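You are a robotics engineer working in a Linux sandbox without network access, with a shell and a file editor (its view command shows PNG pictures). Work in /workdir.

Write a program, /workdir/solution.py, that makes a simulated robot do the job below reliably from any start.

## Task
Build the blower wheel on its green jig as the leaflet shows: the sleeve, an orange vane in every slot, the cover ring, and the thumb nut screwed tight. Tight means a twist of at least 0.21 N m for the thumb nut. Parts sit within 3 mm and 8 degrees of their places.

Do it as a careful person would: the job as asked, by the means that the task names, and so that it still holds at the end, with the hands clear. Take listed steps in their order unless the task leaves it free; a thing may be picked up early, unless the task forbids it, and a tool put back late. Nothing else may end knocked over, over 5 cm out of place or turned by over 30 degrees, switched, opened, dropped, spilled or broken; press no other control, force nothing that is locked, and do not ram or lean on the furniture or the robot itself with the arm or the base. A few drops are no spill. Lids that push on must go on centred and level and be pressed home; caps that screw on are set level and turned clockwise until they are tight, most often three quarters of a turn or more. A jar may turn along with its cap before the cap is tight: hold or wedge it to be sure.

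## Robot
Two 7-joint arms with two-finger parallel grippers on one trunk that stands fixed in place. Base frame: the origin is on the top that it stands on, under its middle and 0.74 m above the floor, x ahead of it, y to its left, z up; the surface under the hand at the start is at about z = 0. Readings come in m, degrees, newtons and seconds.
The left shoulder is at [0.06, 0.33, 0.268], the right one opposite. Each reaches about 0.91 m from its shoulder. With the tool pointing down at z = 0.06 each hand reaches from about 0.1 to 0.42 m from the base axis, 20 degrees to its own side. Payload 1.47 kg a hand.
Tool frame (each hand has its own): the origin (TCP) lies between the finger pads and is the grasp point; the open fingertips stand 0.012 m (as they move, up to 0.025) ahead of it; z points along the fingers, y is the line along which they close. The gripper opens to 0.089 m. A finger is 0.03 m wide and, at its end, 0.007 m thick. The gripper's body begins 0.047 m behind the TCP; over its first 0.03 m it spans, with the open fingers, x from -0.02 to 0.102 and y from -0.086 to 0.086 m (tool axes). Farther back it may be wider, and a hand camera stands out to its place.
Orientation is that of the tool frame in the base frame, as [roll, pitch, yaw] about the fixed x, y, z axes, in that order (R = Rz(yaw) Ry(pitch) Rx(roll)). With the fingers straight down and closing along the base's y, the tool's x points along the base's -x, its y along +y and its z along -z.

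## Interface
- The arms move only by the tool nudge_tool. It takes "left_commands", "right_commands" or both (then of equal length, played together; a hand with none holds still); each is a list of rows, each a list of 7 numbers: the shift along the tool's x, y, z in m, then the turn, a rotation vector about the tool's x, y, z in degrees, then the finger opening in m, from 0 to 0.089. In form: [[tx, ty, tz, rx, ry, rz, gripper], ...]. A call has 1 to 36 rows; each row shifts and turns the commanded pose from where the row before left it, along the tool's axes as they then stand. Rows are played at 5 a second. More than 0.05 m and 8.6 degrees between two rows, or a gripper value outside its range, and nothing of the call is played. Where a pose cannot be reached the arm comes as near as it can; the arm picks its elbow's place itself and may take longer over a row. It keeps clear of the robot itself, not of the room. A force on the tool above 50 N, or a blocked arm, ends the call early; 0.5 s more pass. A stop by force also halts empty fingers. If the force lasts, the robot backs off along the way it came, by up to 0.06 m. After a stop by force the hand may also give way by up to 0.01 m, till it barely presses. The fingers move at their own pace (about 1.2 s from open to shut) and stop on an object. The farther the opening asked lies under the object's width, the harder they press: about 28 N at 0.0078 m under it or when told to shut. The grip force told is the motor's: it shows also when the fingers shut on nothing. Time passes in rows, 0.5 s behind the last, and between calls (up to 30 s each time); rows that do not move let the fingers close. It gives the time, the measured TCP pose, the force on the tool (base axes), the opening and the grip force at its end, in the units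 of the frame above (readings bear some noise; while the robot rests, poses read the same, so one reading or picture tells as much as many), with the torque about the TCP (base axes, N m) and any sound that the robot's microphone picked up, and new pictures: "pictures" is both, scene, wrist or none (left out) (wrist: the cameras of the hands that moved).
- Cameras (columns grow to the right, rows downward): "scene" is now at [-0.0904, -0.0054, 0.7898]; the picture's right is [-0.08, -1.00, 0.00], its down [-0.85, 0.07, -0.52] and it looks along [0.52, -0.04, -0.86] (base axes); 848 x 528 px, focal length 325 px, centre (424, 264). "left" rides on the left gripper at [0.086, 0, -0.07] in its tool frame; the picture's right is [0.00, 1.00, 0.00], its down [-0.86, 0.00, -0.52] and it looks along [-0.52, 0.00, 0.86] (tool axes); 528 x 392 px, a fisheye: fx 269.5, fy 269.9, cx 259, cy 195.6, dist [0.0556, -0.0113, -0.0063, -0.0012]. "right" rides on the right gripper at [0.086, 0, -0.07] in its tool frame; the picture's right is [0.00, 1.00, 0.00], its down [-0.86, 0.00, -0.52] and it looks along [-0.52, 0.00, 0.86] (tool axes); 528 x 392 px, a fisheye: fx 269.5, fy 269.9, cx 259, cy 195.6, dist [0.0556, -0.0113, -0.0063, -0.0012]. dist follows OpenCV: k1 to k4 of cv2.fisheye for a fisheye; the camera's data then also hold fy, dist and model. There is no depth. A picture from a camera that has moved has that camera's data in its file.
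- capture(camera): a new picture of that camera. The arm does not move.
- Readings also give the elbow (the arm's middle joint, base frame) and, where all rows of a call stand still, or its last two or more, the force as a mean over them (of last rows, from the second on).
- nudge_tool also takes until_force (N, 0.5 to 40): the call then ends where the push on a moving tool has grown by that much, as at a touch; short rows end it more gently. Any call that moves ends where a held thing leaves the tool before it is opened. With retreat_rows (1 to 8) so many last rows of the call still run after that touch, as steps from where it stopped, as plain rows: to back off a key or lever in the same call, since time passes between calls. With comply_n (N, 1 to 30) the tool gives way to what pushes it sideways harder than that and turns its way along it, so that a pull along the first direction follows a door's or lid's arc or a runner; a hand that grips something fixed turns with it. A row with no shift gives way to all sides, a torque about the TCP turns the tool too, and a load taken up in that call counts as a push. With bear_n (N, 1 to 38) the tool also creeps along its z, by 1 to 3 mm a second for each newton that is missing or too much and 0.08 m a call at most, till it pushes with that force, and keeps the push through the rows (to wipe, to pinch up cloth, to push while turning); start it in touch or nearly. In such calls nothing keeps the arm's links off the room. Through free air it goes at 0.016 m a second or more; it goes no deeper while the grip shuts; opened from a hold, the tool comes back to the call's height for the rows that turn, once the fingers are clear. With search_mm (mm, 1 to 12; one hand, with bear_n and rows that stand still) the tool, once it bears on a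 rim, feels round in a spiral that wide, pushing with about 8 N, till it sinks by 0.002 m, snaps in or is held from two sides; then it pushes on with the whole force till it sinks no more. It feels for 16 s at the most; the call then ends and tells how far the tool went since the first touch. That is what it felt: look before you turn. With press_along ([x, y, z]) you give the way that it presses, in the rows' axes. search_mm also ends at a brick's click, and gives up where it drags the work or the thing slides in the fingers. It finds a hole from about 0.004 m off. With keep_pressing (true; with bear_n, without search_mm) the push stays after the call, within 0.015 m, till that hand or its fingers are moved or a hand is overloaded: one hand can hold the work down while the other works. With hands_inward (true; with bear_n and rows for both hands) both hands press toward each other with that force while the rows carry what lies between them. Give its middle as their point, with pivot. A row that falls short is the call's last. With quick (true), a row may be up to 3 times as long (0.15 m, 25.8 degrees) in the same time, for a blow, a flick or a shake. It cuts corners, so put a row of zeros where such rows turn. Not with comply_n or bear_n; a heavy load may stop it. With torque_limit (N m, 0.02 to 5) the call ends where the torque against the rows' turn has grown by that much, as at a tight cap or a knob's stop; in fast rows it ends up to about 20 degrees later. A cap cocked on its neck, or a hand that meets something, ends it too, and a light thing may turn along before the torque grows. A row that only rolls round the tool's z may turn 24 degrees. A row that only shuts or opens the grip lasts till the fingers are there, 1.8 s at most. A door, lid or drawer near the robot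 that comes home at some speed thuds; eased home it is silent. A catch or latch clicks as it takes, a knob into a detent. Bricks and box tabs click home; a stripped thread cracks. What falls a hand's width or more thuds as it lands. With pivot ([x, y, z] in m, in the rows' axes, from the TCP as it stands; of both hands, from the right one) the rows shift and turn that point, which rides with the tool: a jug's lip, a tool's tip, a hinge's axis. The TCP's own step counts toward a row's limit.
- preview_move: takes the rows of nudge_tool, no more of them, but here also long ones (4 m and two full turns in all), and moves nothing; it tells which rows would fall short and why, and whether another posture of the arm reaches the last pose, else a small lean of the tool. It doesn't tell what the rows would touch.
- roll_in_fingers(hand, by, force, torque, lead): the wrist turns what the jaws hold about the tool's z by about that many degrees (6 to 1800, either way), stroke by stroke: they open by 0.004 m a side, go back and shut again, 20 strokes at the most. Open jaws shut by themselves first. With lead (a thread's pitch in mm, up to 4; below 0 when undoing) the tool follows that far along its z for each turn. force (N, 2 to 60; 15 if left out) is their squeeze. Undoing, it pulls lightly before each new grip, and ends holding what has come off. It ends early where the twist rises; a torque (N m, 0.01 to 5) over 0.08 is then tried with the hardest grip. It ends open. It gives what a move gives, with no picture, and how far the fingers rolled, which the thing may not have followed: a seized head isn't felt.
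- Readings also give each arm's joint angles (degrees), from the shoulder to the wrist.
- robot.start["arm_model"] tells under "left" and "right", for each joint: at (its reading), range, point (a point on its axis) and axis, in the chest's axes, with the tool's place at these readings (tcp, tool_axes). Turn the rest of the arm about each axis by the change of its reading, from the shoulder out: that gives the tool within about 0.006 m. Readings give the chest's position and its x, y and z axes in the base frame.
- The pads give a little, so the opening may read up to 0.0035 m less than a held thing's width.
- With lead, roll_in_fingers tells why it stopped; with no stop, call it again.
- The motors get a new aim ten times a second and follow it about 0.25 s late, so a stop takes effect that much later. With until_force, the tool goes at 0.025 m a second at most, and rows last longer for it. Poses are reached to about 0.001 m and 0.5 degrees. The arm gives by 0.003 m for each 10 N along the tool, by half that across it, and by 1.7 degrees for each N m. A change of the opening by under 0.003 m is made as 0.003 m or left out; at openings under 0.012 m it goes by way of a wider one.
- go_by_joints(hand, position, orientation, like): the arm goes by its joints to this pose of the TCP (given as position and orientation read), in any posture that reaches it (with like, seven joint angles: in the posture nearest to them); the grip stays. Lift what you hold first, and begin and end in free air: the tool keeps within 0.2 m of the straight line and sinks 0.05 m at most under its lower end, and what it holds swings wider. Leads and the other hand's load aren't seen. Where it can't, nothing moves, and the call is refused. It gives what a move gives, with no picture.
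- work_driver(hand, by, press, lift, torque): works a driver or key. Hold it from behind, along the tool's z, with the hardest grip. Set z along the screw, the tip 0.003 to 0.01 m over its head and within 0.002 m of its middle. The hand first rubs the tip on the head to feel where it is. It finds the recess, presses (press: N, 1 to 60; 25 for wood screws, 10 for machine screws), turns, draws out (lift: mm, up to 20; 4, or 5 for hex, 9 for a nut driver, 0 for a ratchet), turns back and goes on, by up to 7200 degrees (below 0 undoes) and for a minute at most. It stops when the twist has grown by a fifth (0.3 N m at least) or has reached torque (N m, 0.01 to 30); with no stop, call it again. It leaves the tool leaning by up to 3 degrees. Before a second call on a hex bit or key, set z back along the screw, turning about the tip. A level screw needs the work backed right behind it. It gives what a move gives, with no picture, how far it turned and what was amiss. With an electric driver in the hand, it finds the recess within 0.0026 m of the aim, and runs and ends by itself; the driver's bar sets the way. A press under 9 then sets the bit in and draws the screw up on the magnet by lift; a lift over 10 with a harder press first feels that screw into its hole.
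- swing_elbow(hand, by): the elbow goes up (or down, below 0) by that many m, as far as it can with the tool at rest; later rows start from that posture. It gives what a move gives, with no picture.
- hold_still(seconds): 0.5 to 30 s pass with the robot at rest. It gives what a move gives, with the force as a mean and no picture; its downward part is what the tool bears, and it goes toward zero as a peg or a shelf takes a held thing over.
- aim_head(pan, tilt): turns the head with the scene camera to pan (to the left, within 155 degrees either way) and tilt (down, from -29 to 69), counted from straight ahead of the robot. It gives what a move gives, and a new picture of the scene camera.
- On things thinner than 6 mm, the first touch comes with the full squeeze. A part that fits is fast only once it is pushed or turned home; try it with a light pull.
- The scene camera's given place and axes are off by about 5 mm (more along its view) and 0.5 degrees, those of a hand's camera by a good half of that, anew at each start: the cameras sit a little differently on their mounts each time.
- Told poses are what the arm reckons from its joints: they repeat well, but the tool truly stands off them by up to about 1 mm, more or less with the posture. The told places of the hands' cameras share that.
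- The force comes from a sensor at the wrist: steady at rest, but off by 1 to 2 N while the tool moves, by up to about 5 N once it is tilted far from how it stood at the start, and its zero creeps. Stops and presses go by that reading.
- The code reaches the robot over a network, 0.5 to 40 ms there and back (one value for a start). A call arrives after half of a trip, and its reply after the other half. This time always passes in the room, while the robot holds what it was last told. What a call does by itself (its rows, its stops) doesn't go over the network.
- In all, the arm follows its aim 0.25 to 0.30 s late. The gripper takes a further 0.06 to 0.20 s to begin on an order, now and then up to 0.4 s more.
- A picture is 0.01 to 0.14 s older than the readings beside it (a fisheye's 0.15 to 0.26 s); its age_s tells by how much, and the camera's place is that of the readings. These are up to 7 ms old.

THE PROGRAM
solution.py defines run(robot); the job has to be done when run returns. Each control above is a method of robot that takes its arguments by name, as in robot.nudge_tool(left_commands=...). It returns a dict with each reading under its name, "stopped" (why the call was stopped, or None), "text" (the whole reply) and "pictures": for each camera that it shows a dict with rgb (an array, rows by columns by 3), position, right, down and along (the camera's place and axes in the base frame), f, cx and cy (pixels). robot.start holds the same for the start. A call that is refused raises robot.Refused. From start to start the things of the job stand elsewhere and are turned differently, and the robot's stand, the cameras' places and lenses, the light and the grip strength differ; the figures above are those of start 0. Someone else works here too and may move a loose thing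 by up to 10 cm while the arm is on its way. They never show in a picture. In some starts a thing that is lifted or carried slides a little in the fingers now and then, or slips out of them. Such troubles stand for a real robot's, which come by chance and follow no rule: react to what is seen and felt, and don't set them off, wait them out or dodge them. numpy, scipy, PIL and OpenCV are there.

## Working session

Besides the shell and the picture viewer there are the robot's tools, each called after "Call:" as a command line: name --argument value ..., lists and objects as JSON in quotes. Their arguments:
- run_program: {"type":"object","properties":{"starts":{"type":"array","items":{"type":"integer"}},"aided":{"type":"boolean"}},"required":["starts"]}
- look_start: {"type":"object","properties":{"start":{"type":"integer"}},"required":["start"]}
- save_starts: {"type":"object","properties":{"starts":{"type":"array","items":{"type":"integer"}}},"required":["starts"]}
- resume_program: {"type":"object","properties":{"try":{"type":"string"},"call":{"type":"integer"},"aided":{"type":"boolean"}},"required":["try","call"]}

Start 0 reads:
time_s: 0.0
left_position: [0.4547, -0.0849, 0.281]
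left_orientation: [-179.8, 0.1, 179.9]
left_wrist_force: [0.0, 0.0, 0.0]
left_ft_torque: [0.0, 0.0, 0.0]
left_opening: 0.089
left_grip_force: 0.1
left_joint angles: [48.7, 19.0, -2.9, 83.8, 1.0, 77.0, -134.3]
left_elbow: [0.158, 0.2231, 0.5279]
right_position: [0.1862, -0.71, 0.3644]
right_orientation: [-180.0, 0.0, -180.0]
right_wrist_force: [0.0, 0.0, 0.0]
right_ft_torque: [0.0, 0.0, 0.0]
right_opening: 0.089
right_grip_force: 0.1
right_joint angles: [-72.1, -14.7, 0.4, 109.8, 0.1, 84.9, 108.3]
right_elbow: [0.0531, -0.3068, 0.565]
chest position: [0.0001, 0.0, 0.2682]
chest axes: [[1.0, 0.0, 0.0], [0.0, 1.0, 0.0], [0.0, 0.0, 1.0]]
head pan, tilt: [-4.4, 58.9]
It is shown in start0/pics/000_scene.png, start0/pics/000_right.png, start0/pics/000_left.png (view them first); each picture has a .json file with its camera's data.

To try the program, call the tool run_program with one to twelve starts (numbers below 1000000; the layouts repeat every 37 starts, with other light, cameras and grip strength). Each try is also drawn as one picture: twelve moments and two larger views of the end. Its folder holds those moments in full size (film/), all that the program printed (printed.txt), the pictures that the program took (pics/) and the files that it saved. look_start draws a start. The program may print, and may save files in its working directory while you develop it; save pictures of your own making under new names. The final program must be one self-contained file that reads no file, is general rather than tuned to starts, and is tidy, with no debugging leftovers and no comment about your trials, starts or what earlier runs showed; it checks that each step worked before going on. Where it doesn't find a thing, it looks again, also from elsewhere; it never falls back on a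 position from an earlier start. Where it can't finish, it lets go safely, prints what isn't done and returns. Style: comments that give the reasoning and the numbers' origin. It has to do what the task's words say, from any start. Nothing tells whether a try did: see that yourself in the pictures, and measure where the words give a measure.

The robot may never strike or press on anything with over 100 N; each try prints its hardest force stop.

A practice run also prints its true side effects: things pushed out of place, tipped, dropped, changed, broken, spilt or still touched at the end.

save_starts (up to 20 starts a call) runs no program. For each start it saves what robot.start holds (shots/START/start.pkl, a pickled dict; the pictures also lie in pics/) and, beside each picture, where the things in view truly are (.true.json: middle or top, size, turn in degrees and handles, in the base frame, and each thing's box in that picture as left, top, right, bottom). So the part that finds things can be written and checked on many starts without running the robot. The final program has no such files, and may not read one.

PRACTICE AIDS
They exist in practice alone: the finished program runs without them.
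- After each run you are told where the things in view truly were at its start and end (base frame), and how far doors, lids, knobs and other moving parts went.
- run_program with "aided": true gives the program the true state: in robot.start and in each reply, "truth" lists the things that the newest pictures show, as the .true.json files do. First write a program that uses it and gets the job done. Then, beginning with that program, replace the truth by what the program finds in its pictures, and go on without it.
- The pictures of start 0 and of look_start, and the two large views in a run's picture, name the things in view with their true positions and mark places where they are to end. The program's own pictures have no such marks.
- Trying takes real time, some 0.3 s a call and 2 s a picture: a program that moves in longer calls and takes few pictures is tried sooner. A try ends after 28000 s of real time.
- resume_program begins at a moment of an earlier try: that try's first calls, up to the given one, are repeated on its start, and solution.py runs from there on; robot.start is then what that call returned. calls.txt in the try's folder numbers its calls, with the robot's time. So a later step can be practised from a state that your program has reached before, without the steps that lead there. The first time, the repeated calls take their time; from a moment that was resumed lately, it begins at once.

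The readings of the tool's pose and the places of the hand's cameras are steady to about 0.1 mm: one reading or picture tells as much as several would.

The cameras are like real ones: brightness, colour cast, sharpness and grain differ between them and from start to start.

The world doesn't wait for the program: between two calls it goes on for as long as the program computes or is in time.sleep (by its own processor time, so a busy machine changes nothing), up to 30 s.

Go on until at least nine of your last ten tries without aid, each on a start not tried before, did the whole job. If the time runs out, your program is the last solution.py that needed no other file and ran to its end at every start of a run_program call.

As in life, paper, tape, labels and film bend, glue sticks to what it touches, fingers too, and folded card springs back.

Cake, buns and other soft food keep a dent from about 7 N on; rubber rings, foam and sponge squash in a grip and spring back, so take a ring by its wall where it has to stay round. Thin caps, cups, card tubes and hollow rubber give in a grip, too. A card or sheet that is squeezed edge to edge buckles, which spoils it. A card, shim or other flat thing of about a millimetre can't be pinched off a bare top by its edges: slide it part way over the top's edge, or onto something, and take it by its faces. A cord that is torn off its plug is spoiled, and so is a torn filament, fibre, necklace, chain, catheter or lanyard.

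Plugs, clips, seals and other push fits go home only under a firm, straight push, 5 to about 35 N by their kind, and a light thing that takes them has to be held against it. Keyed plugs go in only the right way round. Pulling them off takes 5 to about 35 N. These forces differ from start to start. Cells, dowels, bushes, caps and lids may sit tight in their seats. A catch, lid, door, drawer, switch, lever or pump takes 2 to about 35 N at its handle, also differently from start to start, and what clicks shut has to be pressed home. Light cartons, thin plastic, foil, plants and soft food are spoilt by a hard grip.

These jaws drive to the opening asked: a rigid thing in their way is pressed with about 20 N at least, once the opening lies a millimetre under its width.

```bash
cd /workdir; ls -laR . | head -50; cat start0/pics/*.json; nproc; free -g; python3 -c "import sys,cv2,scipy,numpy;print(sys.version,cv2.__version__,scipy.__version__,numpy.__version__)"; pip list 2>/dev/null | head -80
```

```text
.:
total 16
drwxr-xr-x  4 agent agent 4096 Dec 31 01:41 .
drwxr-xr-x 22 root  root  4096 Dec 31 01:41 ..
drwxr-xr-x  2 agent agent 4096 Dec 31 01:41 pics
drwxr-xr-x  3 agent agent 4096 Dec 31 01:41 start0

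./pics:
total 8
drwxr-xr-x 2 agent agent 4096 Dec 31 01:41 .
drwxr-xr-x 4 agent agent 4096 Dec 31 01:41 ..

./start0:
total 12
drwxr-xr-x 3 agent agent 4096 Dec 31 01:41 .
drwxr-xr-x 4 agent agent 4096 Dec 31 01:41 ..
drwxr-xr-x 2 agent agent 4096 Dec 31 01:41 pics

./start0/pics:
total 1320
drwxr-xr-x 2 agent agent   4096 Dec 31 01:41 .
drwxr-xr-x 3 agent agent   4096 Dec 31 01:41 ..
-rw-r--r-- 1 agent agent    276 Jan  1  1970 000_left.json
-rw-r--r-- 1 agent agent 298445 Jan  1  1970 000_left.png
-rw-r--r-- 1 agent agent    272 Jan  1  1970 000_right.json
-rw-r--r-- 1 agent agent 319246 Jan  1  1970 000_right.png
-rw-r--r-- 1 agent agent    198 Jan  1  1970 000_scene.json
-rw-r--r-- 1 agent agent 710047 Jan  1  1970 000_scene.png
{"position": [0.3683, -0.0845, 0.3518], "right": [0.0032, 1.0, -0.0025], "down": [0.8553, -0.0015, 0.5181], "along": [0.5181, -0.0038, -0.8553], "f": 269.5, "cx": 259.0, "cy": 195.6, "fy": 269.9, "dist": [0.0556, -0.0113, -0.0063, -0.0012], "model": "fisheye", "age_s": 0.227}{"position": [0.1, -0.7101, 0.4329], "right": [0.0013, 1.0, 0.0005], "down": [0.8561, -0.0014, 0.5169], "along": [0.5169, -0.0001, -0.8561], "f": 269.5, "cx": 259.0, "cy": 195.6, "fy": 269.9, "dist": [0.0556, -0.0113, -0.0063, -0.0012], "model": "fisheye", "age_s": 0.224}{"position": [-0.0904, -0.0054, 0.7898], "right": [-0.0773, -0.997, 0.0], "down": [-0.8535, 0.0662, -0.5169], "along": [0.5153, -0.04, -0.8561], "f": 324.8, "cx": 424.0, "cy": 264.0, "age_s": 0.038}2
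               total        used        free      shared  buff/cache   available
Mem:               3           0           3           0           0           3
Swap:              0           0           0
3.13.15 (main, Aug  5 2026, 12:25:43) [GCC 15.3.0] 4.12.0 1.16.1 2.3.5
```

View /workdir/start0/pics/000_scene.png

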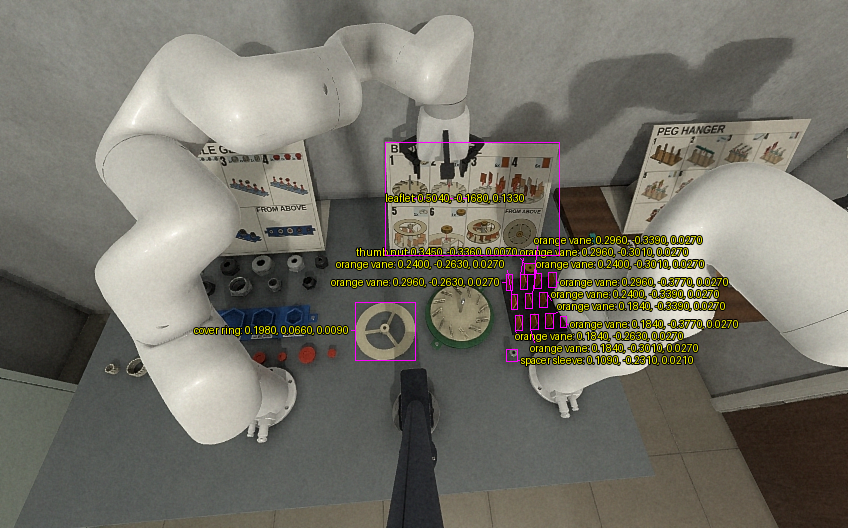

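View /workdir/start0/pics/000_left.png

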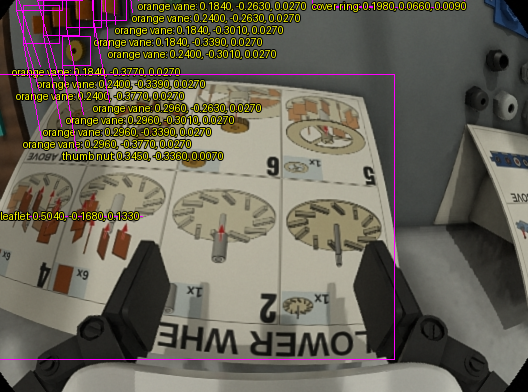

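View /workdir/start0/pics/000_right.png

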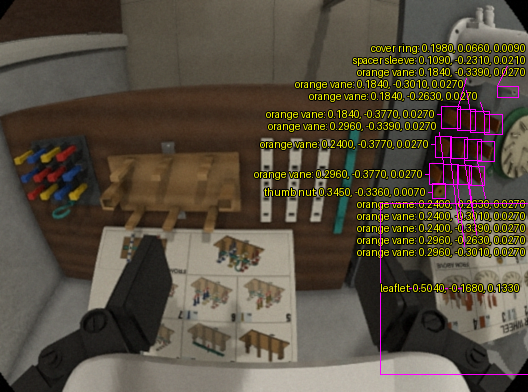

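Call:
save_starts --starts '[0,1,2,3,4,5,6,7,8,9,10,11,12,13,14,15,16,17,18,19]'

```text
shots/0: start.pkl, pics/000_scene.true.json, pics/000_right.true.json, pics/000_left.true.json
shots/1: start.pkl, pics/000_scene.true.json, pics/000_right.true.json, pics/000_left.true.json
shots/2: start.pkl, pics/000_scene.true.json, pics/000_right.true.json, pics/000_left.true.json
shots/3: start.pkl, pics/000_scene.true.json, pics/000_right.true.json, pics/000_left.true.json
shots/4: start.pkl, pics/000_scene.true.json, pics/000_right.true.json, pics/000_left.true.json
shots/5: start.pkl, pics/000_scene.true.json, pics/000_right.true.json, pics/000_left.true.json
shots/6: start.pkl, pics/000_scene.true.json, pics/000_right.true.json, pics/000_left.true.json
shots/7: start.pkl, pics/000_scene.true.json, pics/000_right.true.json, pics/000_left.true.json
shots/8: start.pkl, pics/000_scene.true.json, pics/000_right.true.json, pics/000_left.true.json
shots/9: start.pkl, pics/000_scene.true.json, pics/000_right.true.json, pics/000_left.true.json
shots/10: start.pkl, pics/000_scene.true.json, pics/000_right.true.json, pics/000_left.true.json
shots/11: start.pkl, pics/000_scene.true.json, pics/000_right.true.json, pics/000_left.true.json
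shots/12: start.pkl, pics/000_scene.true.json, pics/000_right.true.json, pics/000_left.true.json
shots/13: start.pkl, pics/000_scene.true.json, pics/000_right.true.json, pics/000_left.true.json
shots/14: start.pkl, pics/000_scene.true.json, pics/000_right.true.json, pics/000_left.true.json
shots/15: start.pkl, pics/000_scene.true.json, pics/000_right.true.json, pics/000_left.true.json
shots/16: start.pkl, pics/000_scene.true.json, pics/000_right.true.json, pics/000_left.true.json
shots/17: start.pkl, pics/000_scene.true.json, pics/000_right.true.json, pics/000_left.true.json
shots/18: start.pkl, pics/000_scene.true.json, pics/000_right.true.json, pics/000_left.true.json
shots/19: start.pkl, pics/000_scene.true.json, pics/000_right.true.json, pics/000_left.true.json
```

Call:
look_start --start 1

```text
time_s: 0.0
left_position: [0.462, -0.0298, 0.3009]
left_orientation: [180.0, 0.0, 180.0]
left_wrist_force: [0.0, 0.0, 0.0]
left_ft_torque: [0.0, 0.0, 0.0]
left_opening: 0.0887
left_grip_force: 0.0
left_joint angles: [30.9, 12.2, 12.5, 90.1, -2.7, 77.9, -136.3]
left_elbow: [0.15, 0.2629, 0.5439]
right_position: [0.0683, -0.7304, 0.3049]
right_orientation: [-180.0, 0.1, 179.9]
right_wrist_force: [0.0, 0.0, 0.0]
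right_ft_torque: [0.0, 0.0, 0.0]
right_opening: 0.0887
right_grip_force: 0.1
right_joint angles: [-87.0, -15.3, -1.6, 120.1, -0.4, 75.2, 91.6]
right_elbow: [0.057, -0.304, 0.5651]
chest position: [0.0, 0.0001, 0.2681]
chest axes: [[1.0, 0.0, 0.0], [0.0, 1.0, 0.0], [0.0, 0.0, 1.0]]
head pan, tilt: [-18.0, 61.1]
pictures: runs/002_start1/pics/000_scene.png, runs/002_start1/pics/000_right.png, runs/002_start1/pics/000_left.png
```

Call:
save_starts --starts '[20,21,22,23,24,25,26,27,28,29,30,31,32,33,34,35,36]'

```text
shots/20: start.pkl, pics/000_scene.true.json, pics/000_right.true.json, pics/000_left.true.json
shots/21: start.pkl, pics/000_scene.true.json, pics/000_right.true.json, pics/000_left.true.json
shots/22: start.pkl, pics/000_scene.true.json, pics/000_right.true.json, pics/000_left.true.json
shots/23: start.pkl, pics/000_scene.true.json, pics/000_right.true.json, pics/000_left.true.json
shots/24: start.pkl, pics/000_scene.true.json, pics/000_right.true.json, pics/000_left.true.json
shots/25: start.pkl, pics/000_scene.true.json, pics/000_right.true.json, pics/000_left.true.json
shots/26: start.pkl, pics/000_scene.true.json, pics/000_right.true.json, pics/000_left.true.json
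shots/27: start.pkl, pics/000_scene.true.json, pics/000_right.true.json, pics/000_left.true.json
shots/28: start.pkl, pics/000_scene.true.json, pics/000_right.true.json, pics/000_left.true.json
shots/29: start.pkl, pics/000_scene.true.json, pics/000_right.true.json, pics/000_left.true.json
shots/30: start.pkl, pics/000_scene.true.json, pics/000_right.true.json, pics/000_left.true.json
shots/31: start.pkl, pics/000_scene.true.json, pics/000_right.true.json, pics/000_left.true.json
shots/32: start.pkl, pics/000_scene.true.json, pics/000_right.true.json, pics/000_left.true.json
shots/33: start.pkl, pics/000_scene.true.json, pics/000_right.true.json, pics/000_left.true.json
shots/34: start.pkl, pics/000_scene.true.json, pics/000_right.true.json, pics/000_left.true.json
shots/35: start.pkl, pics/000_scene.true.json, pics/000_right.true.json, pics/000_left.true.json
shots/36: start.pkl, pics/000_scene.true.json, pics/000_right.true.json, pics/000_left.true.json
```

```bash
cd /workdir; ls shots/0 shots/0/pics; cat shots/0/pics/000_scene.true.json; python3 -c "
import pickle
s=pickle.load(open('shots/0/start.pkl','rb'))
for k,v in s.items():
    if k=='pictures':
        for c,p in v.items(): print(c,{a:(b if a!='rgb' else b.shape) for a,b in p.items()})
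    else: print(k,repr(v))
"
```

```text
shots/0:
pics
start.pkl

shots/0/pics:
000_left.json
000_left.png
000_left.true.json
000_right.json
000_right.png
000_right.true.json
000_scene.json
000_scene.png
000_scene.true.json
{"time_s": 0.0, "things": [{"name": "orange vane", "centre": [0.184, -0.263, 0.027], "size": [0.026, 0.002, 0.042], "yaw": 0.0, "tilt": 0, "foot_top_z": [0.006, 0.048], "box": [515, 315, 522, 330]}, {"name": "orange vane", "centre": [0.184, -0.301, 0.027], "size": [0.026, 0.002, 0.042], "yaw": 0.0, "tilt": 0, "foot_top_z": [0.006, 0.048], "box": [530, 314, 538, 329]}, {"name": "orange vane", "centre": [0.184, -0.339, 0.027], "size": [0.026, 0.002, 0.042], "yaw": 0.0, "tilt": 0, "foot_top_z": [0.006, 0.048], "box": [545, 313, 553, 328]}, {"name": "orange vane", "centre": [0.184, -0.377, 0.027], "size": [0.026, 0.002, 0.042], "yaw": 0.0, "tilt": 0, "foot_top_z": [0.006, 0.048], "box": [560, 316, 566, 327]}, {"name": "orange vane", "centre": [0.24, -0.263, 0.027], "size": [0.026, 0.002, 0.042], "yaw": 0.0, "tilt": 0, "foot_top_z": [0.006, 0.048], "box": [511, 294, 517, 309]}, {"name": "orange vane", "centre": [0.24, -0.301, 0.027], "size": [0.026, 0.002, 0.042], "yaw": 0.0, "tilt": 0, "foot_top_z": [0.006, 0.048], "box": [525, 293, 532, 308]}, {"name": "orange vane", "centre": [0.24, -0.339, 0.027], "size": [0.026, 0.002, 0.042], "yaw": 0.0, "tilt": 0, "foot_top_z": [0.006, 0.048], "box": [539, 292, 547, 307]}, {"name": "orange vane", "centre": [0.24, -0.377, 0.027], "size": [0.026, 0.002, 0.042], "yaw": 0.0, "tilt": 0, "foot_top_z": [0.006, 0.048]}, {"name": "orange vane", "centre": [0.296, -0.263, 0.027], "size": [0.026, 0.002, 0.042], "yaw": 0.0, "tilt": 0, "foot_top_z": [0.006, 0.048], "box": [506, 274, 512, 290]}, {"name": "orange vane", "centre":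 [0.296, -0.301, 0.027], "size": [0.026, 0.002, 0.042], "yaw": 0.0, "tilt": 0, "foot_top_z": [0.006, 0.048], "box": [520, 274, 527, 289]}, {"name": "orange vane", "centre": [0.296, -0.339, 0.027], "size": [0.026, 0.002, 0.042], "yaw": 0.0, "tilt": 0, "foot_top_z": [0.006, 0.048], "box": [534, 273, 541, 288]}, {"name": "orange vane", "centre": [0.296, -0.377, 0.027], "size": [0.026, 0.002, 0.042], "yaw": 0.0, "tilt": 0, "foot_top_z": [0.006, 0.048], "box": [548, 272, 556, 287]}, {"name": "spacer sleeve", "centre": [0.109, -0.231, 0.021], "size": [0.018, 0.018, 0.042], "yaw": 108.0, "tilt": 0, "foot_top_z": [0.0, 0.042], "box": [506, 349, 517, 361]}, {"name": "cover ring", "centre": [0.198, 0.066, 0.009], "size": [0.15, 0.15, 0.017], "yaw": 4.0, "tilt": 0, "foot_top_z": [0.0, 0.017], "box": [355, 302, 415, 360]}, {"name": "thumb nut", "centre": [0.345, -0.336, 0.007], "size": [0.029, 0.029, 0.014], "yaw": -97.0, "tilt": 0, "foot_top_z": [0.0, 0.014], "box": [524, 263, 535, 274]}, {"name": "leaflet", "centre": [0.504, -0.168, 0.133], "size": [0.42, 0.193, 0.265], "yaw": -95.0, "tilt": 0, "foot_top_z": [0.0, 0.265], "box": [385, 142, 559, 255]}]}stopped None
text 'time_s: 0.0\nleft_position: [0.4547, -0.0849, 0.281]\nleft_orientation: [-179.8, 0.1, 179.9]\nleft_wrist_force: [0.0, 0.0, 0.0]\nleft_ft_torque: [0.0, 0.0, 0.0]\nleft_opening: 0.089\nleft_grip_force: 0.1\nleft_joint angles: [48.7, 19.0, -2.9, 83.8, 1.0, 77.0, -134.3]\nleft_elbow: [0.158, 0.2231, 0.5279]\nright_position: [0.1862, -0.71, 0.3644]\nright_orientation: [-180.0, 0.0, -180.0]\nright_wrist_force: [0.0, 0.0, 0.0]\nright_ft_torque: [0.0, 0.0, 0.0]\nright_opening: 0.089\nright_grip_force: 0.1\nright_joint angles: [-72.1, -14.7, 0.4, 109.8, 0.1, 84.9, 108.3]\nright_elbow: [0.0531, -0.3068, 0.565]\nchest position: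 [0.0001, 0.0, 0.2682]\nchest axes: [[1.0, 0.0, 0.0], [0.0, 1.0, 0.0], [0.0, 0.0, 1.0]]\nhead pan, tilt: [-4.4, 58.9]'
time_s 0.0
left_position [0.4547, -0.0849, 0.281]
left_orientation [-179.8, 0.1, 179.9]
left_wrist_force [0.0, 0.0, 0.0]
left_ft_torque [0.0, 0.0, 0.0]
left_opening 0.089
left_grip_force 0.1
left_joint angles [48.7, 19.0, -2.9, 83.8, 1.0, 77.0, -134.3]
left_elbow [0.158, 0.2231, 0.5279]
right_position [0.1862, -0.71, 0.3644]
right_orientation [-180.0, 0.0, -180.0]
right_wrist_force [0.0, 0.0, 0.0]
right_ft_torque [0.0, 0.0, 0.0]
right_opening 0.089
right_grip_force 0.1
right_joint angles [-72.1, -14.7, 0.4, 109.8, 0.1, 84.9, 108.3]
right_elbow [0.0531, -0.3068, 0.565]
chest position [0.0001, 0.0, 0.2682]
chest axes [[1.0, 0.0, 0.0], [0.0, 1.0, 0.0], [0.0, 0.0, 1.0]]
head pan, tilt [-4.4, 58.9]
scene {'position': array([-0.0904, -0.0054,  0.7898]), 'right': array([-0.0773, -0.997 ,  0.    ]), 'down': array([-0.8535,  0.0662, -0.5169]), 'along': array([ 0.5153, -0.04  , -0.8561]), 'f': 324.8, 'cx': 424.0, 'cy': 264.0, 'age_s': 0.038, 'rgb': (528, 848, 3)}
right {'position': array([ 0.1   , -0.7101,  0.4329]), 'right': array([1.3e-03, 1.0e+00, 5.0e-04]), 'down': array([ 0.8561, -0.0014,  0.5169]), 'along': array([ 5.169e-01, -1.000e-04, -8.561e-01]), 'f': 269.5, 'cx': 259.0, 'cy': 195.6, 'fy': 269.9, 'dist': array([ 0.0556, -0.0113, -0.0063, -0.0012]), 'model': 'fisheye', 'age_s': 0.224, 'rgb': (392, 528, 3)}
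left {'position': array([ 0.3683, -0.0845,  0.3518]), 'right': array([ 0.0032,  1.    , -0.0025]), 'down': array([ 0.8553, -0.0015,  0.5181]), 'along': array([ 0.5181, -0.0038, -0.8553]), 'f': 269.5, 'cx': 259.0, 'cy': 195.6, 'fy': 269.9, 'dist': array([ 0.0556, -0.0113, -0.0063, -0.0012]), 'model': 'fisheye', 'age_s': 0.227, 'rgb': (392, 528, 3)}
arm_model {'left': {'at': [48.73, 19.0, -2.88, 83.84, 1.03, 77.02, -134.35], 'range': [[-175.0, 175.0], [-116.0, 118.0], [-175.0, 175.0], [-3.0, 181.0], [-175.0, 175.0], [-95.0, 178.0], [-175.0, 175.0]], 'point': [[0.06, 0.33, 0.0], [0.06, 0.33, 0.0], [0.1229, 0.2583, 0.2771], [0.1576, 0.2228, 0.26], [0.4015, -0.0298, 0.2596], [0.4015, -0.0298, 0.2596], [0.4546, -0.0846, 0.1628]], 'axis': [[0.0, 0.0, -1.0], [0.7516, 0.6596, 0.0], [-0.2147, 0.2447, -0.9455], [0.7193, 0.6945, 0.0164], [-0.6799, 0.699, 0.2218], [0.7167, 0.6974, -0.0011], [-0.0012, 0.0028, 1.0]], 'slides': [False, False, False, False, False, False, False], 'tcp': [0.4548, -0.085, 0.013], 'tool_axes': [[-1.0, 0.0022, -0.0012], [0.0022, 1.0, -0.0028], [0.0012, -0.0028, -1.0]]}, 'right': {'at': [-72.15, -14.69, 0.45, 109.85, 0.11, 84.88, 108.28], 'range': [[-175.0, 175.0], [-116.0, 118.0], [-175.0, 175.0], [-3.0, 181.0], [-175.0, 175.0], [-95.0, 178.0], [-175.0, 175.0]], 'point': [[0.06, -0.33, 0.0], [0.06, -0.33, 0.0], [0.0372, -0.2593, 0.2835], [0.0532, -0.3075, 0.2968], [0.1625, -0.638, 0.3432], [0.1625, -0.638, 0.3432], [0.1863, -0.7101, 0.2461]], 'axis': [[0.0, 0.0, 1.0], [0.9518, 0.3066, 0.0], [-0.0778, 0.2414, 0.9673], [0.9495, 0.3137, -0.002], [0.3123, -0.9457, -0.0898], [0.9496, 0.3136, 0.0], [-0.0002, 0.0006, -1.0]], 'slides': [False, False, False, False, False, False, False], 'tcp': [0.1863, -0.71, 0.0963], 'tool_axes': [[-1.0, 0.0002, 0.0002], [0.0002, 1.0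, 0.0006], [-0.0002, 0.0006, -1.0]]}}
```

View /workdir/runs/002_start1/pics/000_scene.png

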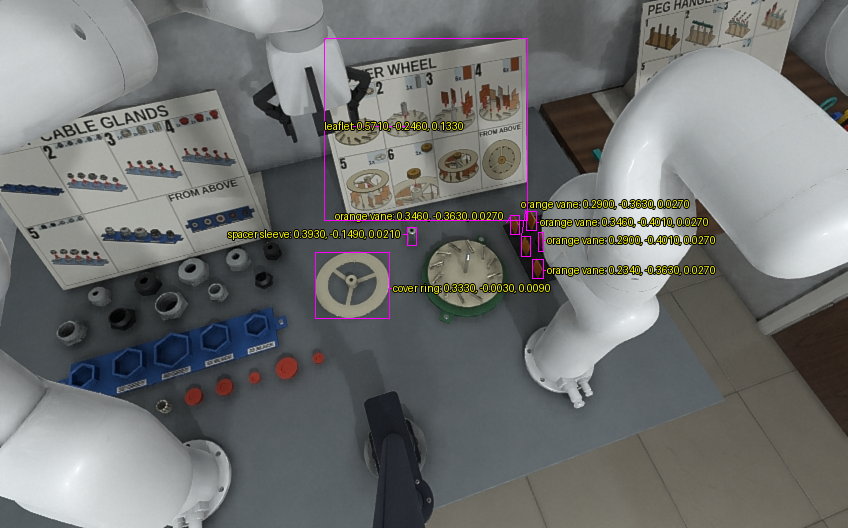

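```bash
cd /workdir; cat > tab.py <<'E'
import json,pickle,numpy as np
for s in range(37):
    th={}
    for c in ('scene','left','right'):
        for t in json.load(open(f'shots/{s}/pics/000_{c}.true.json'))['things']:
            th[(t['name'],tuple(t['centre']))]=t
    st=pickle.load(open(f'shots/{s}/start.pkl','rb'))
    v=[t for (n,_),t in th.items() if 'vane' in n]
    print(s,'L',st['left_position'],'R',st['right_position'],st['head pan, tilt'], 'f',st['pictures']['scene']['f'],st['pictures']['left']['f'], st['pictures']['scene']['rgb'].shape,st['pictures']['left']['rgb'].shape)
    if v:
        c=np.array([t['centre'] for t in v]); print('    vanes',len(v),c.min(0),c.max(0),{t['yaw'] for t in v},{tuple(t['size']) for t in v})
    for (n,_),t in th.items():
        if 'vane' not in n: print('   ',n,t['centre'],t['size'],t['yaw'])
E
python3 tab.py
python3 -c "
import cv2,numpy as np
for k in range(0,37,6):
    ims=[cv2.imread(f'shots/{s}/pics/000_scene.png') for s in range(k,min(k+6,37))]
    while len(ims)<6: ims.append(np.zeros_like(ims[0]))
    cv2.imwrite(f'/tmp/m{k}.png',np.vstack([np.hstack(ims[i:i+2]) for i in (0,2,4)]))
"
```

```text
0 L [0.4547, -0.0849, 0.281] R [0.1862, -0.71, 0.3644] [-4.4, 58.9] f 324.8 269.5 (528, 848, 3) (392, 528, 3)
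    vanes 12 [ 0.184 -0.377  0.027] [ 0.296 -0.263  0.027] {0.0} {(0.026, 0.002, 0.042)}
    spacer sleeve [0.109, -0.231, 0.021] [0.018, 0.018, 0.042] 108.0
    cover ring [0.198, 0.066, 0.009] [0.15, 0.15, 0.017] 4.0
    thumb nut [0.345, -0.336, 0.007] [0.029, 0.029, 0.014] -97.0
    leaflet [0.504, -0.168, 0.133] [0.42, 0.193, 0.265] -95.0
1 L [0.462, -0.0298, 0.3009] R [0.0683, -0.7304, 0.3049] [-18.0, 61.1] f 434.4 269.5 (528, 848, 3) (392, 528, 3)
    vanes 12 [ 0.234 -0.477  0.027] [ 0.346 -0.363  0.027] {0.0} {(0.026, 0.002, 0.042)}
    spacer sleeve [0.393, -0.149, 0.021] [0.018, 0.018, 0.042] 23.0
    cover ring [0.333, -0.003, 0.009] [0.15, 0.15, 0.017] -174.0
    thumb nut [0.124, -0.433, 0.007] [0.029, 0.029, 0.014] -49.0
    leaflet [0.571, -0.246, 0.133] [0.42, 0.193, 0.265] -93.0
2 L [0.3892, -0.0437, 0.3324] R [0.0685, -0.7303, 0.294] [-13.3, 63.9] f 428.2 269.5 (528, 848, 3) (392, 528, 3)
    vanes 12 [ 0.234 -0.427  0.027] [ 0.346 -0.313  0.027] {0.0} {(0.026, 0.002, 0.042)}
    spacer sleeve [0.436, -0.167, 0.021] [0.018, 0.018, 0.042] -161.0
    cover ring [0.222, 0.014, 0.009] [0.15, 0.15, 0.017] 101.0
    thumb nut [0.36, 0.068, 0.007] [0.029, 0.029, 0.014] -3.0
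    leaflet [0.57, -0.141, 0.133] [0.42, 0.193, 0.265] -88.0
3 L [0.4617, -0.0305, 0.3336] R [0.0685, -0.7303, 0.3365] [-36.9, 68.8] f 399.9 269.5 (528, 848, 3) (392, 528, 3)
    vanes 12 [ 0.184 -0.427  0.027] [ 0.296 -0.313  0.027] {0.0} {(0.026, 0.002, 0.042)}
    spacer sleeve [0.094, -0.161, 0.021] [0.018, 0.018, 0.042] -38.0
    cover ring [0.193, 0.019, 0.009] [0.15, 0.15, 0.017] -67.0
    thumb nut [0.363, -0.023, 0.007] [0.029, 0.029, 0.014] 166.0
    leaflet [0.511, -0.074, 0.133] [0.42, 0.193, 0.265] -85.0
4 L [0.4624, -0.0091, 0.2913] R [0.0678, -0.7306, 0.2655] [-25.9, 63.1] f 427.7 269.5 (528, 848, 3) (392, 528, 3)
    vanes 12 [ 0.234 -0.427  0.027] [ 0.346 -0.313  0.027] {0.0} {(0.026, 0.002, 0.042)}
    spacer sleeve [0.125, -0.127, 0.021] [0.018, 0.018, 0.042] -48.0
    cover ring [0.26, 0.029, 0.009] [0.15, 0.15, 0.017] -79.0
    thumb nut [0.486, -0.347, 0.007] [0.029, 0.029, 0.014] 107.0
    leaflet [0.505, -0.074, 0.133] [0.42, 0.193, 0.265] -85.0
5 L [0.4622, -0.029, 0.3076] R [0.1865, -0.71, 0.2615] [-21.7, 64.3] f 346.1 269.5 (528, 848, 3) (392, 528, 3)
    vanes 12 [ 0.184 -0.377  0.027] [ 0.296 -0.263  0.027] {0.0} {(0.026, 0.002, 0.042)}
    spacer sleeve [0.064, -0.196, 0.021] [0.018, 0.018, 0.042] 136.0
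    cover ring [0.29, 0.072, 0.009] [0.15, 0.15, 0.017] -81.0
    thumb nut [0.354, -0.123, 0.007] [0.029, 0.029, 0.014] -58.0
    leaflet [0.519, -0.125, 0.133] [0.42, 0.193, 0.265] -90.0
6 L [0.4625, -0.0179, 0.3333] R [0.0685, -0.7305, 0.2623] [-40.3, 59.5] f 416.8 269.5 (528, 848, 3) (392, 528, 3)
    vanes 12 [ 0.234 -0.477  0.027] [ 0.346 -0.363  0.027] {0.0} {(0.026, 0.002, 0.042)}
    spacer sleeve [0.199, -0.116, 0.021] [0.018, 0.018, 0.042] -164.0
    cover ring [0.317, -0.033, 0.009] [0.15, 0.15, 0.017] 8.0
    thumb nut [0.413, -0.407, 0.007] [0.029, 0.029, 0.014] -93.0
    leaflet [0.557, -0.143, 0.133] [0.42, 0.193, 0.265] -84.0
7 L [0.4616, -0.0197, 0.3484] R [0.3459, -0.5396, 0.3428] [-18.5, 62.4] f 336.3 269.5 (528, 848, 3) (392, 528, 3)
    vanes 12 [ 0.184 -0.327  0.027] [ 0.296 -0.213  0.027] {0.0} {(0.026, 0.002, 0.042)}
    spacer sleeve [0.112, -0.189, 0.021] [0.018, 0.018, 0.042] 175.0
    cover ring [0.29, 0.129, 0.009] [0.15, 0.15, 0.017] 47.0
    thumb nut [0.289, -0.394, 0.007] [0.029, 0.029, 0.014] -160.0
    leaflet [0.517, -0.081, 0.133] [0.42, 0.193, 0.265] -90.0
8 L [0.4628, -0.0082, 0.3416] R [0.0682, -0.7301, 0.3239] [-27.2, 63.0] f 422.4 269.5 (528, 848, 3) (392, 528, 3)
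    vanes 12 [ 0.234 -0.477  0.027] [ 0.346 -0.363  0.027] {0.0} {(0.026, 0.002, 0.042)}
    spacer sleeve [0.43, -0.243, 0.021] [0.018, 0.018, 0.042] 110.0
    cover ring [0.257, -0.025, 0.009] [0.15, 0.15, 0.017] -163.0
    thumb nut [0.118, -0.258, 0.007] [0.029, 0.029, 0.014] 40.0
    small black dome nut [0.455, 0.14, 0.012] [0.033, 0.038, 0.025] -82.0
9 L [0.3896, -0.039, 0.3259] R [0.0679, -0.7304, 0.2631] [-22.3, 63.0] f 346.6 269.5 (528, 848, 3) (392, 528, 3)
    vanes 12 [ 0.184 -0.427  0.027] [ 0.296 -0.313  0.027] {0.0} {(0.026, 0.002, 0.042)}
    spacer sleeve [0.381, -0.421, 0.021] [0.018, 0.018, 0.042] 21.0
    cover ring [0.281, 0.044, 0.009] [0.15, 0.15, 0.017] -137.0
    thumb nut [0.114, -0.222, 0.007] [0.029, 0.029, 0.014] -53.0
    leaflet [0.523, -0.168, 0.133] [0.42, 0.193, 0.265] -89.0
10 L [0.4575, -0.0707, 0.2345] R [0.0677, -0.7304, 0.2701] [-24.6, 60.2] f 336.2 269.5 (528, 848, 3) (392, 528, 3)
    vanes 12 [ 0.234 -0.477  0.027] [ 0.346 -0.363  0.027] {0.0} {(0.026, 0.002, 0.042)}
    spacer sleeve [0.428, -0.393, 0.021] [0.018, 0.018, 0.042] 72.0
    cover ring [0.349, -0.023, 0.009] [0.15, 0.15, 0.017] -64.0
    thumb nut [0.41, -0.171, 0.007] [0.029, 0.029, 0.014] -112.0
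    leaflet [0.566, -0.188, 0.133] [0.42, 0.193, 0.265] -91.0
11 L [0.4576, -0.0694, 0.2556] R [0.0688, -0.7302, 0.2815] [-10.6, 61.5] f 333.5 269.5 (528, 848, 3) (392, 528, 3)
    vanes 12 [ 0.234 -0.427  0.027] [ 0.346 -0.313  0.027] {0.0} {(0.026, 0.002, 0.042)}
    spacer sleeve [0.422, -0.23, 0.021] [0.018, 0.018, 0.042] 78.0
    cover ring [0.312, 0.036, 0.009] [0.15, 0.15, 0.017] 83.0
    thumb nut [0.421, -0.13, 0.007] [0.029, 0.029, 0.014] -155.0
    leaflet [0.569, -0.175, 0.133] [0.42, 0.193, 0.265] -90.0
12 L [0.4625, -0.0006, 0.3377] R [0.0691, -0.73, 0.3319] [-25.7, 63.2] f 326.1 269.5 (528, 848, 3) (392, 528, 3)
    vanes 12 [ 0.234 -0.427  0.027] [ 0.346 -0.313  0.027] {0.0} {(0.026, 0.002, 0.042)}
    spacer sleeve [0.404, -0.075, 0.021] [0.018, 0.018, 0.042] 59.0
    cover ring [0.306, 0.057, 0.009] [0.15, 0.15, 0.017] 85.0
    thumb nut [0.423, -0.327, 0.007] [0.029, 0.029, 0.014] 117.0
    leaflet [0.577, -0.185, 0.133] [0.42, 0.193, 0.265] -88.0
13 L [0.4623, -0.0251, 0.2968] R [0.1867, -0.7098, 0.271] [-13.7, 62.1] f 376.8 269.5 (528, 848, 3) (392, 528, 3)
    vanes 12 [ 0.184 -0.377  0.027] [ 0.296 -0.263  0.027] {0.0} {(0.026, 0.002, 0.042)}
    spacer sleeve [0.336, -0.218, 0.021] [0.018, 0.018, 0.042] 1.0
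    cover ring [0.269, 0.096, 0.009] [0.15, 0.15, 0.017] 105.0
    thumb nut [0.28, -0.442, 0.007] [0.029, 0.029, 0.014] -106.0
    leaflet [0.514, -0.134, 0.133] [0.42, 0.193, 0.265] -94.0
14 L [0.3891, -0.0463, 0.3234] R [0.4004, -0.4499, 0.323] [-26.8, 66.0] f 327.3 269.5 (528, 848, 3) (392, 528, 3)
    vanes 12 [ 0.234 -0.377  0.027] [ 0.346 -0.263  0.027] {0.0} {(0.026, 0.002, 0.042)}
    spacer sleeve [0.121, -0.145, 0.021] [0.018, 0.018, 0.042] 25.0
    cover ring [0.236, 0.073, 0.009] [0.15, 0.15, 0.017] -1.0
    thumb nut [0.392, -0.126, 0.007] [0.029, 0.029, 0.014] -98.0
    leaflet [0.553, -0.022, 0.133] [0.42, 0.193, 0.265] -82.0
15 L [0.4623, -0.022, 0.299] R [0.4094, -0.4928, 0.3158] [-21.6, 63.4] f 353.6 269.5 (528, 848, 3) (392, 528, 3)
    vanes 12 [ 0.234 -0.377  0.027] [ 0.346 -0.263  0.027] {0.0} {(0.026, 0.002, 0.042)}
    spacer sleeve [0.425, 0.013, 0.021] [0.018, 0.018, 0.042] -102.0
    cover ring [0.305, 0.055, 0.009] [0.15, 0.15, 0.017] 12.0
    thumb nut [0.39, -0.217, 0.007] [0.029, 0.029, 0.014] 84.0
    leaflet [0.562, -0.153, 0.133] [0.42, 0.193, 0.265] -91.0
16 L [0.4582, -0.0638, 0.235] R [0.068, -0.7309, 0.2695] [-39.6, 64.1] f 393.1 269.5 (528, 848, 3) (392, 528, 3)
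    vanes 12 [ 0.234 -0.427  0.027] [ 0.346 -0.313  0.027] {0.0} {(0.026, 0.002, 0.042)}
    spacer sleeve [0.419, -0.297, 0.021] [0.018, 0.018, 0.042] 50.0
    cover ring [0.34, 0.009, 0.009] [0.15, 0.15, 0.017] -94.0
    thumb nut [0.146, -0.482, 0.007] [0.029, 0.029, 0.014] 71.0
    leaflet [0.555, -0.201, 0.133] [0.42, 0.193, 0.265] -92.0
17 L [0.4625, -0.0114, 0.2611] R [0.0683, -0.7302, 0.3464] [-15.1, 63.8] f 425.1 269.5 (528, 848, 3) (392, 528, 3)
    vanes 12 [ 0.234 -0.427  0.027] [ 0.346 -0.313  0.027] {0.0} {(0.026, 0.002, 0.042)}
    spacer sleeve [0.409, -0.198, 0.021] [0.018, 0.018, 0.042] 137.0
    cover ring [0.3, 0.035, 0.009] [0.15, 0.15, 0.017] -94.0
    thumb nut [0.142, -0.07, 0.007] [0.029, 0.029, 0.014] 129.0
    leaflet [0.577, -0.186, 0.133] [0.42, 0.193, 0.265] -90.0
18 L [0.3861, -0.0647, 0.315] R [0.3962, -0.5262, 0.3206] [-6.3, 61.0] f 369.9 269.5 (528, 848, 3) (392, 528, 3)
    vanes 12 [ 0.234 -0.377  0.027] [ 0.346 -0.263  0.027] {0.0} {(0.026, 0.002, 0.042)}
    spacer sleeve [0.384, -0.322, 0.021] [0.018, 0.018, 0.042] -122.0
    cover ring [0.315, 0.063, 0.009] [0.15, 0.15, 0.017] 170.0
    thumb nut [0.446, -0.43, 0.007] [0.029, 0.029, 0.014] -13.0
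    leaflet [0.563, -0.152, 0.133] [0.42, 0.193, 0.265] -91.0
19 L [0.4626, -0.0074, 0.3163] R [0.3971, -0.5221, 0.3648] [-7.0, 61.5] f 390.6 269.5 (528, 848, 3) (392, 528, 3)
    vanes 12 [ 0.184 -0.327  0.027] [ 0.296 -0.213  0.027] {0.0} {(0.026, 0.002, 0.042)}
    spacer sleeve [0.356, -0.21, 0.021] [0.018, 0.018, 0.042] -72.0
    cover ring [0.291, 0.135, 0.009] [0.15, 0.15, 0.017] -12.0
    thumb nut [0.356, -0.142, 0.007] [0.029, 0.029, 0.014] -93.0
    leaflet [0.515, -0.073, 0.133] [0.42, 0.193, 0.265] -93.0
20 L [0.4619, -0.0323, 0.2966] R [0.0684, -0.7303, 0.3206] [-27.3, 62.3] f 424.5 269.5 (528, 848, 3) (392, 528, 3)
    vanes 12 [ 0.234 -0.427  0.027] [ 0.346 -0.313  0.027] {0.0} {(0.026, 0.002, 0.042)}
    spacer sleeve [0.413, -0.253, 0.021] [0.018, 0.018, 0.042] -71.0
    cover ring [0.322, 0.017, 0.009] [0.15, 0.15, 0.017] -2.0
    thumb nut [0.183, -0.301, 0.007] [0.029, 0.029, 0.014] -88.0
    leaflet [0.563, -0.196, 0.133] [0.42, 0.193, 0.265] -91.0
21 L [0.3886, -0.048, 0.3349] R [0.0684, -0.7304, 0.3322] [-10.2, 65.2] f 348.1 269.5 (528, 848, 3) (392, 528, 3)
    vanes 12 [ 0.234 -0.427  0.027] [ 0.346 -0.313  0.027] {0.0} {(0.026, 0.002, 0.042)}
    spacer sleeve [0.111, -0.144, 0.021] [0.018, 0.018, 0.042] 175.0
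    cover ring [0.293, 0.029, 0.009] [0.15, 0.15, 0.017] -82.0
    thumb nut [0.42, -0.417, 0.007] [0.029, 0.029, 0.014] 89.0
    leaflet [0.526, -0.1, 0.133] [0.42, 0.193, 0.265] -98.0
22 L [0.4627, -0.0094, 0.344] R [0.0682, -0.7306, 0.2916] [-11.7, 62.8] f 367.0 269.5 (528, 848, 3) (392, 528, 3)
    vanes 12 [ 0.234 -0.427  0.027] [ 0.346 -0.313  0.027] {0.0} {(0.026, 0.002, 0.042)}
    spacer sleeve [0.435, 0.002, 0.021] [0.018, 0.018, 0.042] 162.0
    cover ring [0.249, 0.038, 0.009] [0.15, 0.15, 0.017] -177.0
    thumb nut [0.434, -0.425, 0.007] [0.029, 0.029, 0.014] 133.0
    leaflet [0.569, -0.175, 0.133] [0.42, 0.193, 0.265] -90.0
23 L [0.4617, -0.0339, 0.2346] R [0.0687, -0.7306, 0.2962] [-13.6, 62.2] f 407.3 269.5 (528, 848, 3) (392, 528, 3)
    vanes 12 [ 0.234 -0.427  0.027] [ 0.346 -0.313  0.027] {0.0} {(0.026, 0.002, 0.042)}
    spacer sleeve [0.385, -0.087, 0.021] [0.018, 0.018, 0.042] 27.0
    cover ring [0.311, 0.054, 0.009] [0.15, 0.15, 0.017] -81.0
    thumb nut [0.391, -0.13, 0.007] [0.029, 0.029, 0.014] -179.0
    leaflet [0.541, -0.068, 0.133] [0.42, 0.193, 0.265] -85.0
24 L [0.4629, -0.0242, 0.3481] R [0.0683, -0.7303, 0.2995] [-12.8, 59.9] f 320.2 269.5 (528, 848, 3) (392, 528, 3)
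    vanes 12 [ 0.234 -0.477  0.027] [ 0.346 -0.363  0.027] {0.0} {(0.026, 0.002, 0.042)}
    spacer sleeve [0.388, -0.367, 0.021] [0.018, 0.018, 0.042] -52.0
    cover ring [0.347, -0.009, 0.009] [0.15, 0.15, 0.017] -141.0
    thumb nut [0.445, -0.387, 0.007] [0.029, 0.029, 0.014] 106.0
    leaflet [0.577, -0.141, 0.133] [0.42, 0.193, 0.265] -92.0
25 L [0.3879, -0.0538, 0.2937] R [0.0682, -0.7305, 0.3556] [-7.8, 61.8] f 412.0 269.5 (528, 848, 3) (392, 528, 3)
    vanes 12 [ 0.234 -0.427  0.027] [ 0.346 -0.313  0.027] {0.0} {(0.026, 0.002, 0.042)}
    spacer sleeve [0.386, -0.087, 0.021] [0.018, 0.018, 0.042] 138.0
    cover ring [0.312, 0.073, 0.009] [0.15, 0.15, 0.017] -169.0
    thumb nut [0.39, -0.476, 0.007] [0.029, 0.029, 0.014] -89.0
    leaflet [0.547, -0.167, 0.133] [0.42, 0.193, 0.265] -92.0
26 L [0.388, -0.0515, 0.3153] R [0.3712, -0.5225, 0.3585] [-33.7, 55.9] f 317.3 269.5 (528, 848, 3) (392, 528, 3)
    vanes 12 [ 0.234 -0.377  0.027] [ 0.346 -0.263  0.027] {0.0} {(0.026, 0.002, 0.042)}
    spacer sleeve [0.417, -0.31, 0.021] [0.018, 0.018, 0.042] -24.0
    cover ring [0.268, 0.072, 0.009] [0.15, 0.15, 0.017] 74.0
    thumb nut [0.409, 0.092, 0.007] [0.029, 0.029, 0.014] -60.0
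    leaflet [0.569, -0.125, 0.133] [0.42, 0.193, 0.265] -90.0
27 L [0.4626, -0.0073, 0.258] R [0.0684, -0.7303, 0.2769] [-13.2, 60.7] f 404.6 269.5 (528, 848, 3) (392, 528, 3)
    vanes 12 [ 0.234 -0.427  0.027] [ 0.346 -0.313  0.027] {0.0} {(0.026, 0.002, 0.042)}
    spacer sleeve [0.164, -0.279, 0.021] [0.018, 0.018, 0.042] -73.0
    cover ring [0.342, 0.062, 0.009] [0.15, 0.15, 0.017] -77.0
    thumb nut [0.413, -0.442, 0.007] [0.029, 0.029, 0.014] 122.0
    leaflet [0.573, -0.175, 0.133] [0.42, 0.193, 0.265] -89.0
28 L [0.4619, -0.0229, 0.2995] R [0.0681, -0.7304, 0.3641] [-26.4, 64.2] f 336.4 269.5 (528, 848, 3) (392, 528, 3)
    vanes 12 [ 0.184 -0.427  0.027] [ 0.296 -0.313  0.027] {0.0} {(0.026, 0.002, 0.042)}
    spacer sleeve [0.121, -0.011, 0.021] [0.018, 0.018, 0.042] -94.0
    cover ring [0.296, 0.039, 0.009] [0.15, 0.15, 0.017] 155.0
    thumb nut [0.296, -0.483, 0.007] [0.029, 0.029, 0.014] -56.0
    leaflet [0.522, -0.197, 0.133] [0.42, 0.193, 0.265] -92.0
29 L [0.3883, -0.0499, 0.2921] R [0.3577, -0.5315, 0.3232] [-12.5, 62.8] f 319.3 269.5 (528, 848, 3) (392, 528, 3)
    vanes 12 [ 0.234 -0.377  0.027] [ 0.346 -0.263  0.027] {0.0} {(0.026, 0.002, 0.042)}
    spacer sleeve [0.129, 0.103, 0.021] [0.018, 0.018, 0.042] -41.0
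    cover ring [0.303, 0.129, 0.009] [0.15, 0.15, 0.017] 176.0
    thumb nut [0.466, -0.385, 0.007] [0.029, 0.029, 0.014] 120.0
    leaflet [0.543, -0.119, 0.133] [0.42, 0.193, 0.265] -80.0
30 L [0.4972, -0.0103, 0.2589] R [0.0682, -0.7301, 0.3643] [-10.7, 63.2] f 380.0 269.5 (528, 848, 3) (392, 528, 3)
    vanes 12 [ 0.234 -0.427  0.027] [ 0.346 -0.313  0.027] {0.0} {(0.026, 0.002, 0.042)}
    spacer sleeve [0.411, -0.019, 0.021] [0.018, 0.018, 0.042] 20.0
    cover ring [0.304, 0.066, 0.009] [0.15, 0.15, 0.017] -92.0
    thumb nut [0.123, -0.183, 0.007] [0.029, 0.029, 0.014] 29.0
    leaflet [0.574, -0.189, 0.133] [0.42, 0.193, 0.265] -88.0
31 L [0.4573, -0.0731, 0.2343] R [0.0683, -0.7305, 0.3646] [-31.2, 62.4] f 315.8 269.5 (528, 848, 3) (392, 528, 3)
    vanes 12 [ 0.234 -0.477  0.027] [ 0.346 -0.363  0.027] {0.0} {(0.026, 0.002, 0.042)}
    spacer sleeve [0.387, -0.402, 0.021] [0.018, 0.018, 0.042] 109.0
    cover ring [0.336, -0.002, 0.009] [0.15, 0.15, 0.017] 168.0
    thumb nut [0.409, -0.327, 0.007] [0.029, 0.029, 0.014] 110.0
    leaflet [0.57, -0.187, 0.133] [0.42, 0.193, 0.265] -88.0
32 L [0.5074, -0.0289, 0.2707] R [0.0673, -0.7305, 0.3218] [-17.5, 62.0] f 337.4 269.5 (528, 848, 3) (392, 528, 3)
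    vanes 12 [ 0.234 -0.427  0.027] [ 0.346 -0.313  0.027] {0.0} {(0.026, 0.002, 0.042)}
    spacer sleeve [0.403, -0.354, 0.021] [0.018, 0.018, 0.042] -162.0
    cover ring [0.304, 0.011, 0.009] [0.15, 0.15, 0.017] 108.0
    thumb nut [0.249, -0.487, 0.007] [0.029, 0.029, 0.014] 121.0
    leaflet [0.54, -0.159, 0.133] [0.42, 0.193, 0.265] -89.0
33 L [0.4597, -0.0523, 0.2348] R [0.0677, -0.7299, 0.3462] [-18.4, 61.7] f 372.6 269.5 (528, 848, 3) (392, 528, 3)
    vanes 12 [ 0.234 -0.427  0.027] [ 0.346 -0.313  0.027] {0.0} {(0.026, 0.002, 0.042)}
    spacer sleeve [0.41, -0.125, 0.021] [0.018, 0.018, 0.042] -94.0
    cover ring [0.351, 0.038, 0.009] [0.15, 0.15, 0.017] 104.0
    thumb nut [0.405, -0.187, 0.007] [0.029, 0.029, 0.014] 35.0
    leaflet [0.579, -0.163, 0.133] [0.42, 0.193, 0.265] -90.0
34 L [0.4571, -0.0731, 0.2676] R [0.0689, -0.7305, 0.3174] [-18.2, 61.1] f 408.8 269.5 (528, 848, 3) (392, 528, 3)
    vanes 12 [ 0.234 -0.427  0.027] [ 0.346 -0.313  0.027] {0.0} {(0.026, 0.002, 0.042)}
    spacer sleeve [0.172, -0.192, 0.021] [0.018, 0.018, 0.042] -2.0
    cover ring [0.378, 0.005, 0.009] [0.15, 0.15, 0.017] 170.0
    thumb nut [0.429, -0.125, 0.007] [0.029, 0.029, 0.014] 69.0
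    leaflet [0.581, -0.169, 0.133] [0.42, 0.193, 0.265] -90.0
35 L [0.3846, -0.0741, 0.3591] R [0.0685, -0.7304, 0.3262] [-22.9, 62.6] f 417.3 269.5 (528, 848, 3) (392, 528, 3)
    vanes 12 [ 0.234 -0.427  0.027] [ 0.346 -0.313  0.027] {0.0} {(0.026, 0.002, 0.042)}
    spacer sleeve [0.429, -0.265, 0.021] [0.018, 0.018, 0.042] 7.0
    cover ring [0.32, 0.013, 0.009] [0.15, 0.15, 0.017] 93.0
    thumb nut [0.138, -0.129, 0.007] [0.029, 0.029, 0.014] 131.0
    leaflet [0.563, -0.199, 0.133] [0.42, 0.193, 0.265] -90.0
36 L [0.4579, -0.0671, 0.2347] R [0.0682, -0.7302, 0.334] [-13.0, 62.5] f 400.4 269.5 (528, 848, 3) (392, 528, 3)
    vanes 12 [ 0.234 -0.427  0.027] [ 0.346 -0.313  0.027] {0.0} {(0.026, 0.002, 0.042)}
    spacer sleeve [0.398, -0.276, 0.021] [0.018, 0.018, 0.042] -174.0
    cover ring [0.239, 0.026, 0.009] [0.15, 0.15, 0.017] 178.0
    thumb nut [0.421, -0.482, 0.007] [0.029, 0.029, 0.014] 178.0
    leaflet [0.576, -0.16, 0.133] [0.42, 0.193, 0.265] -90.0
```

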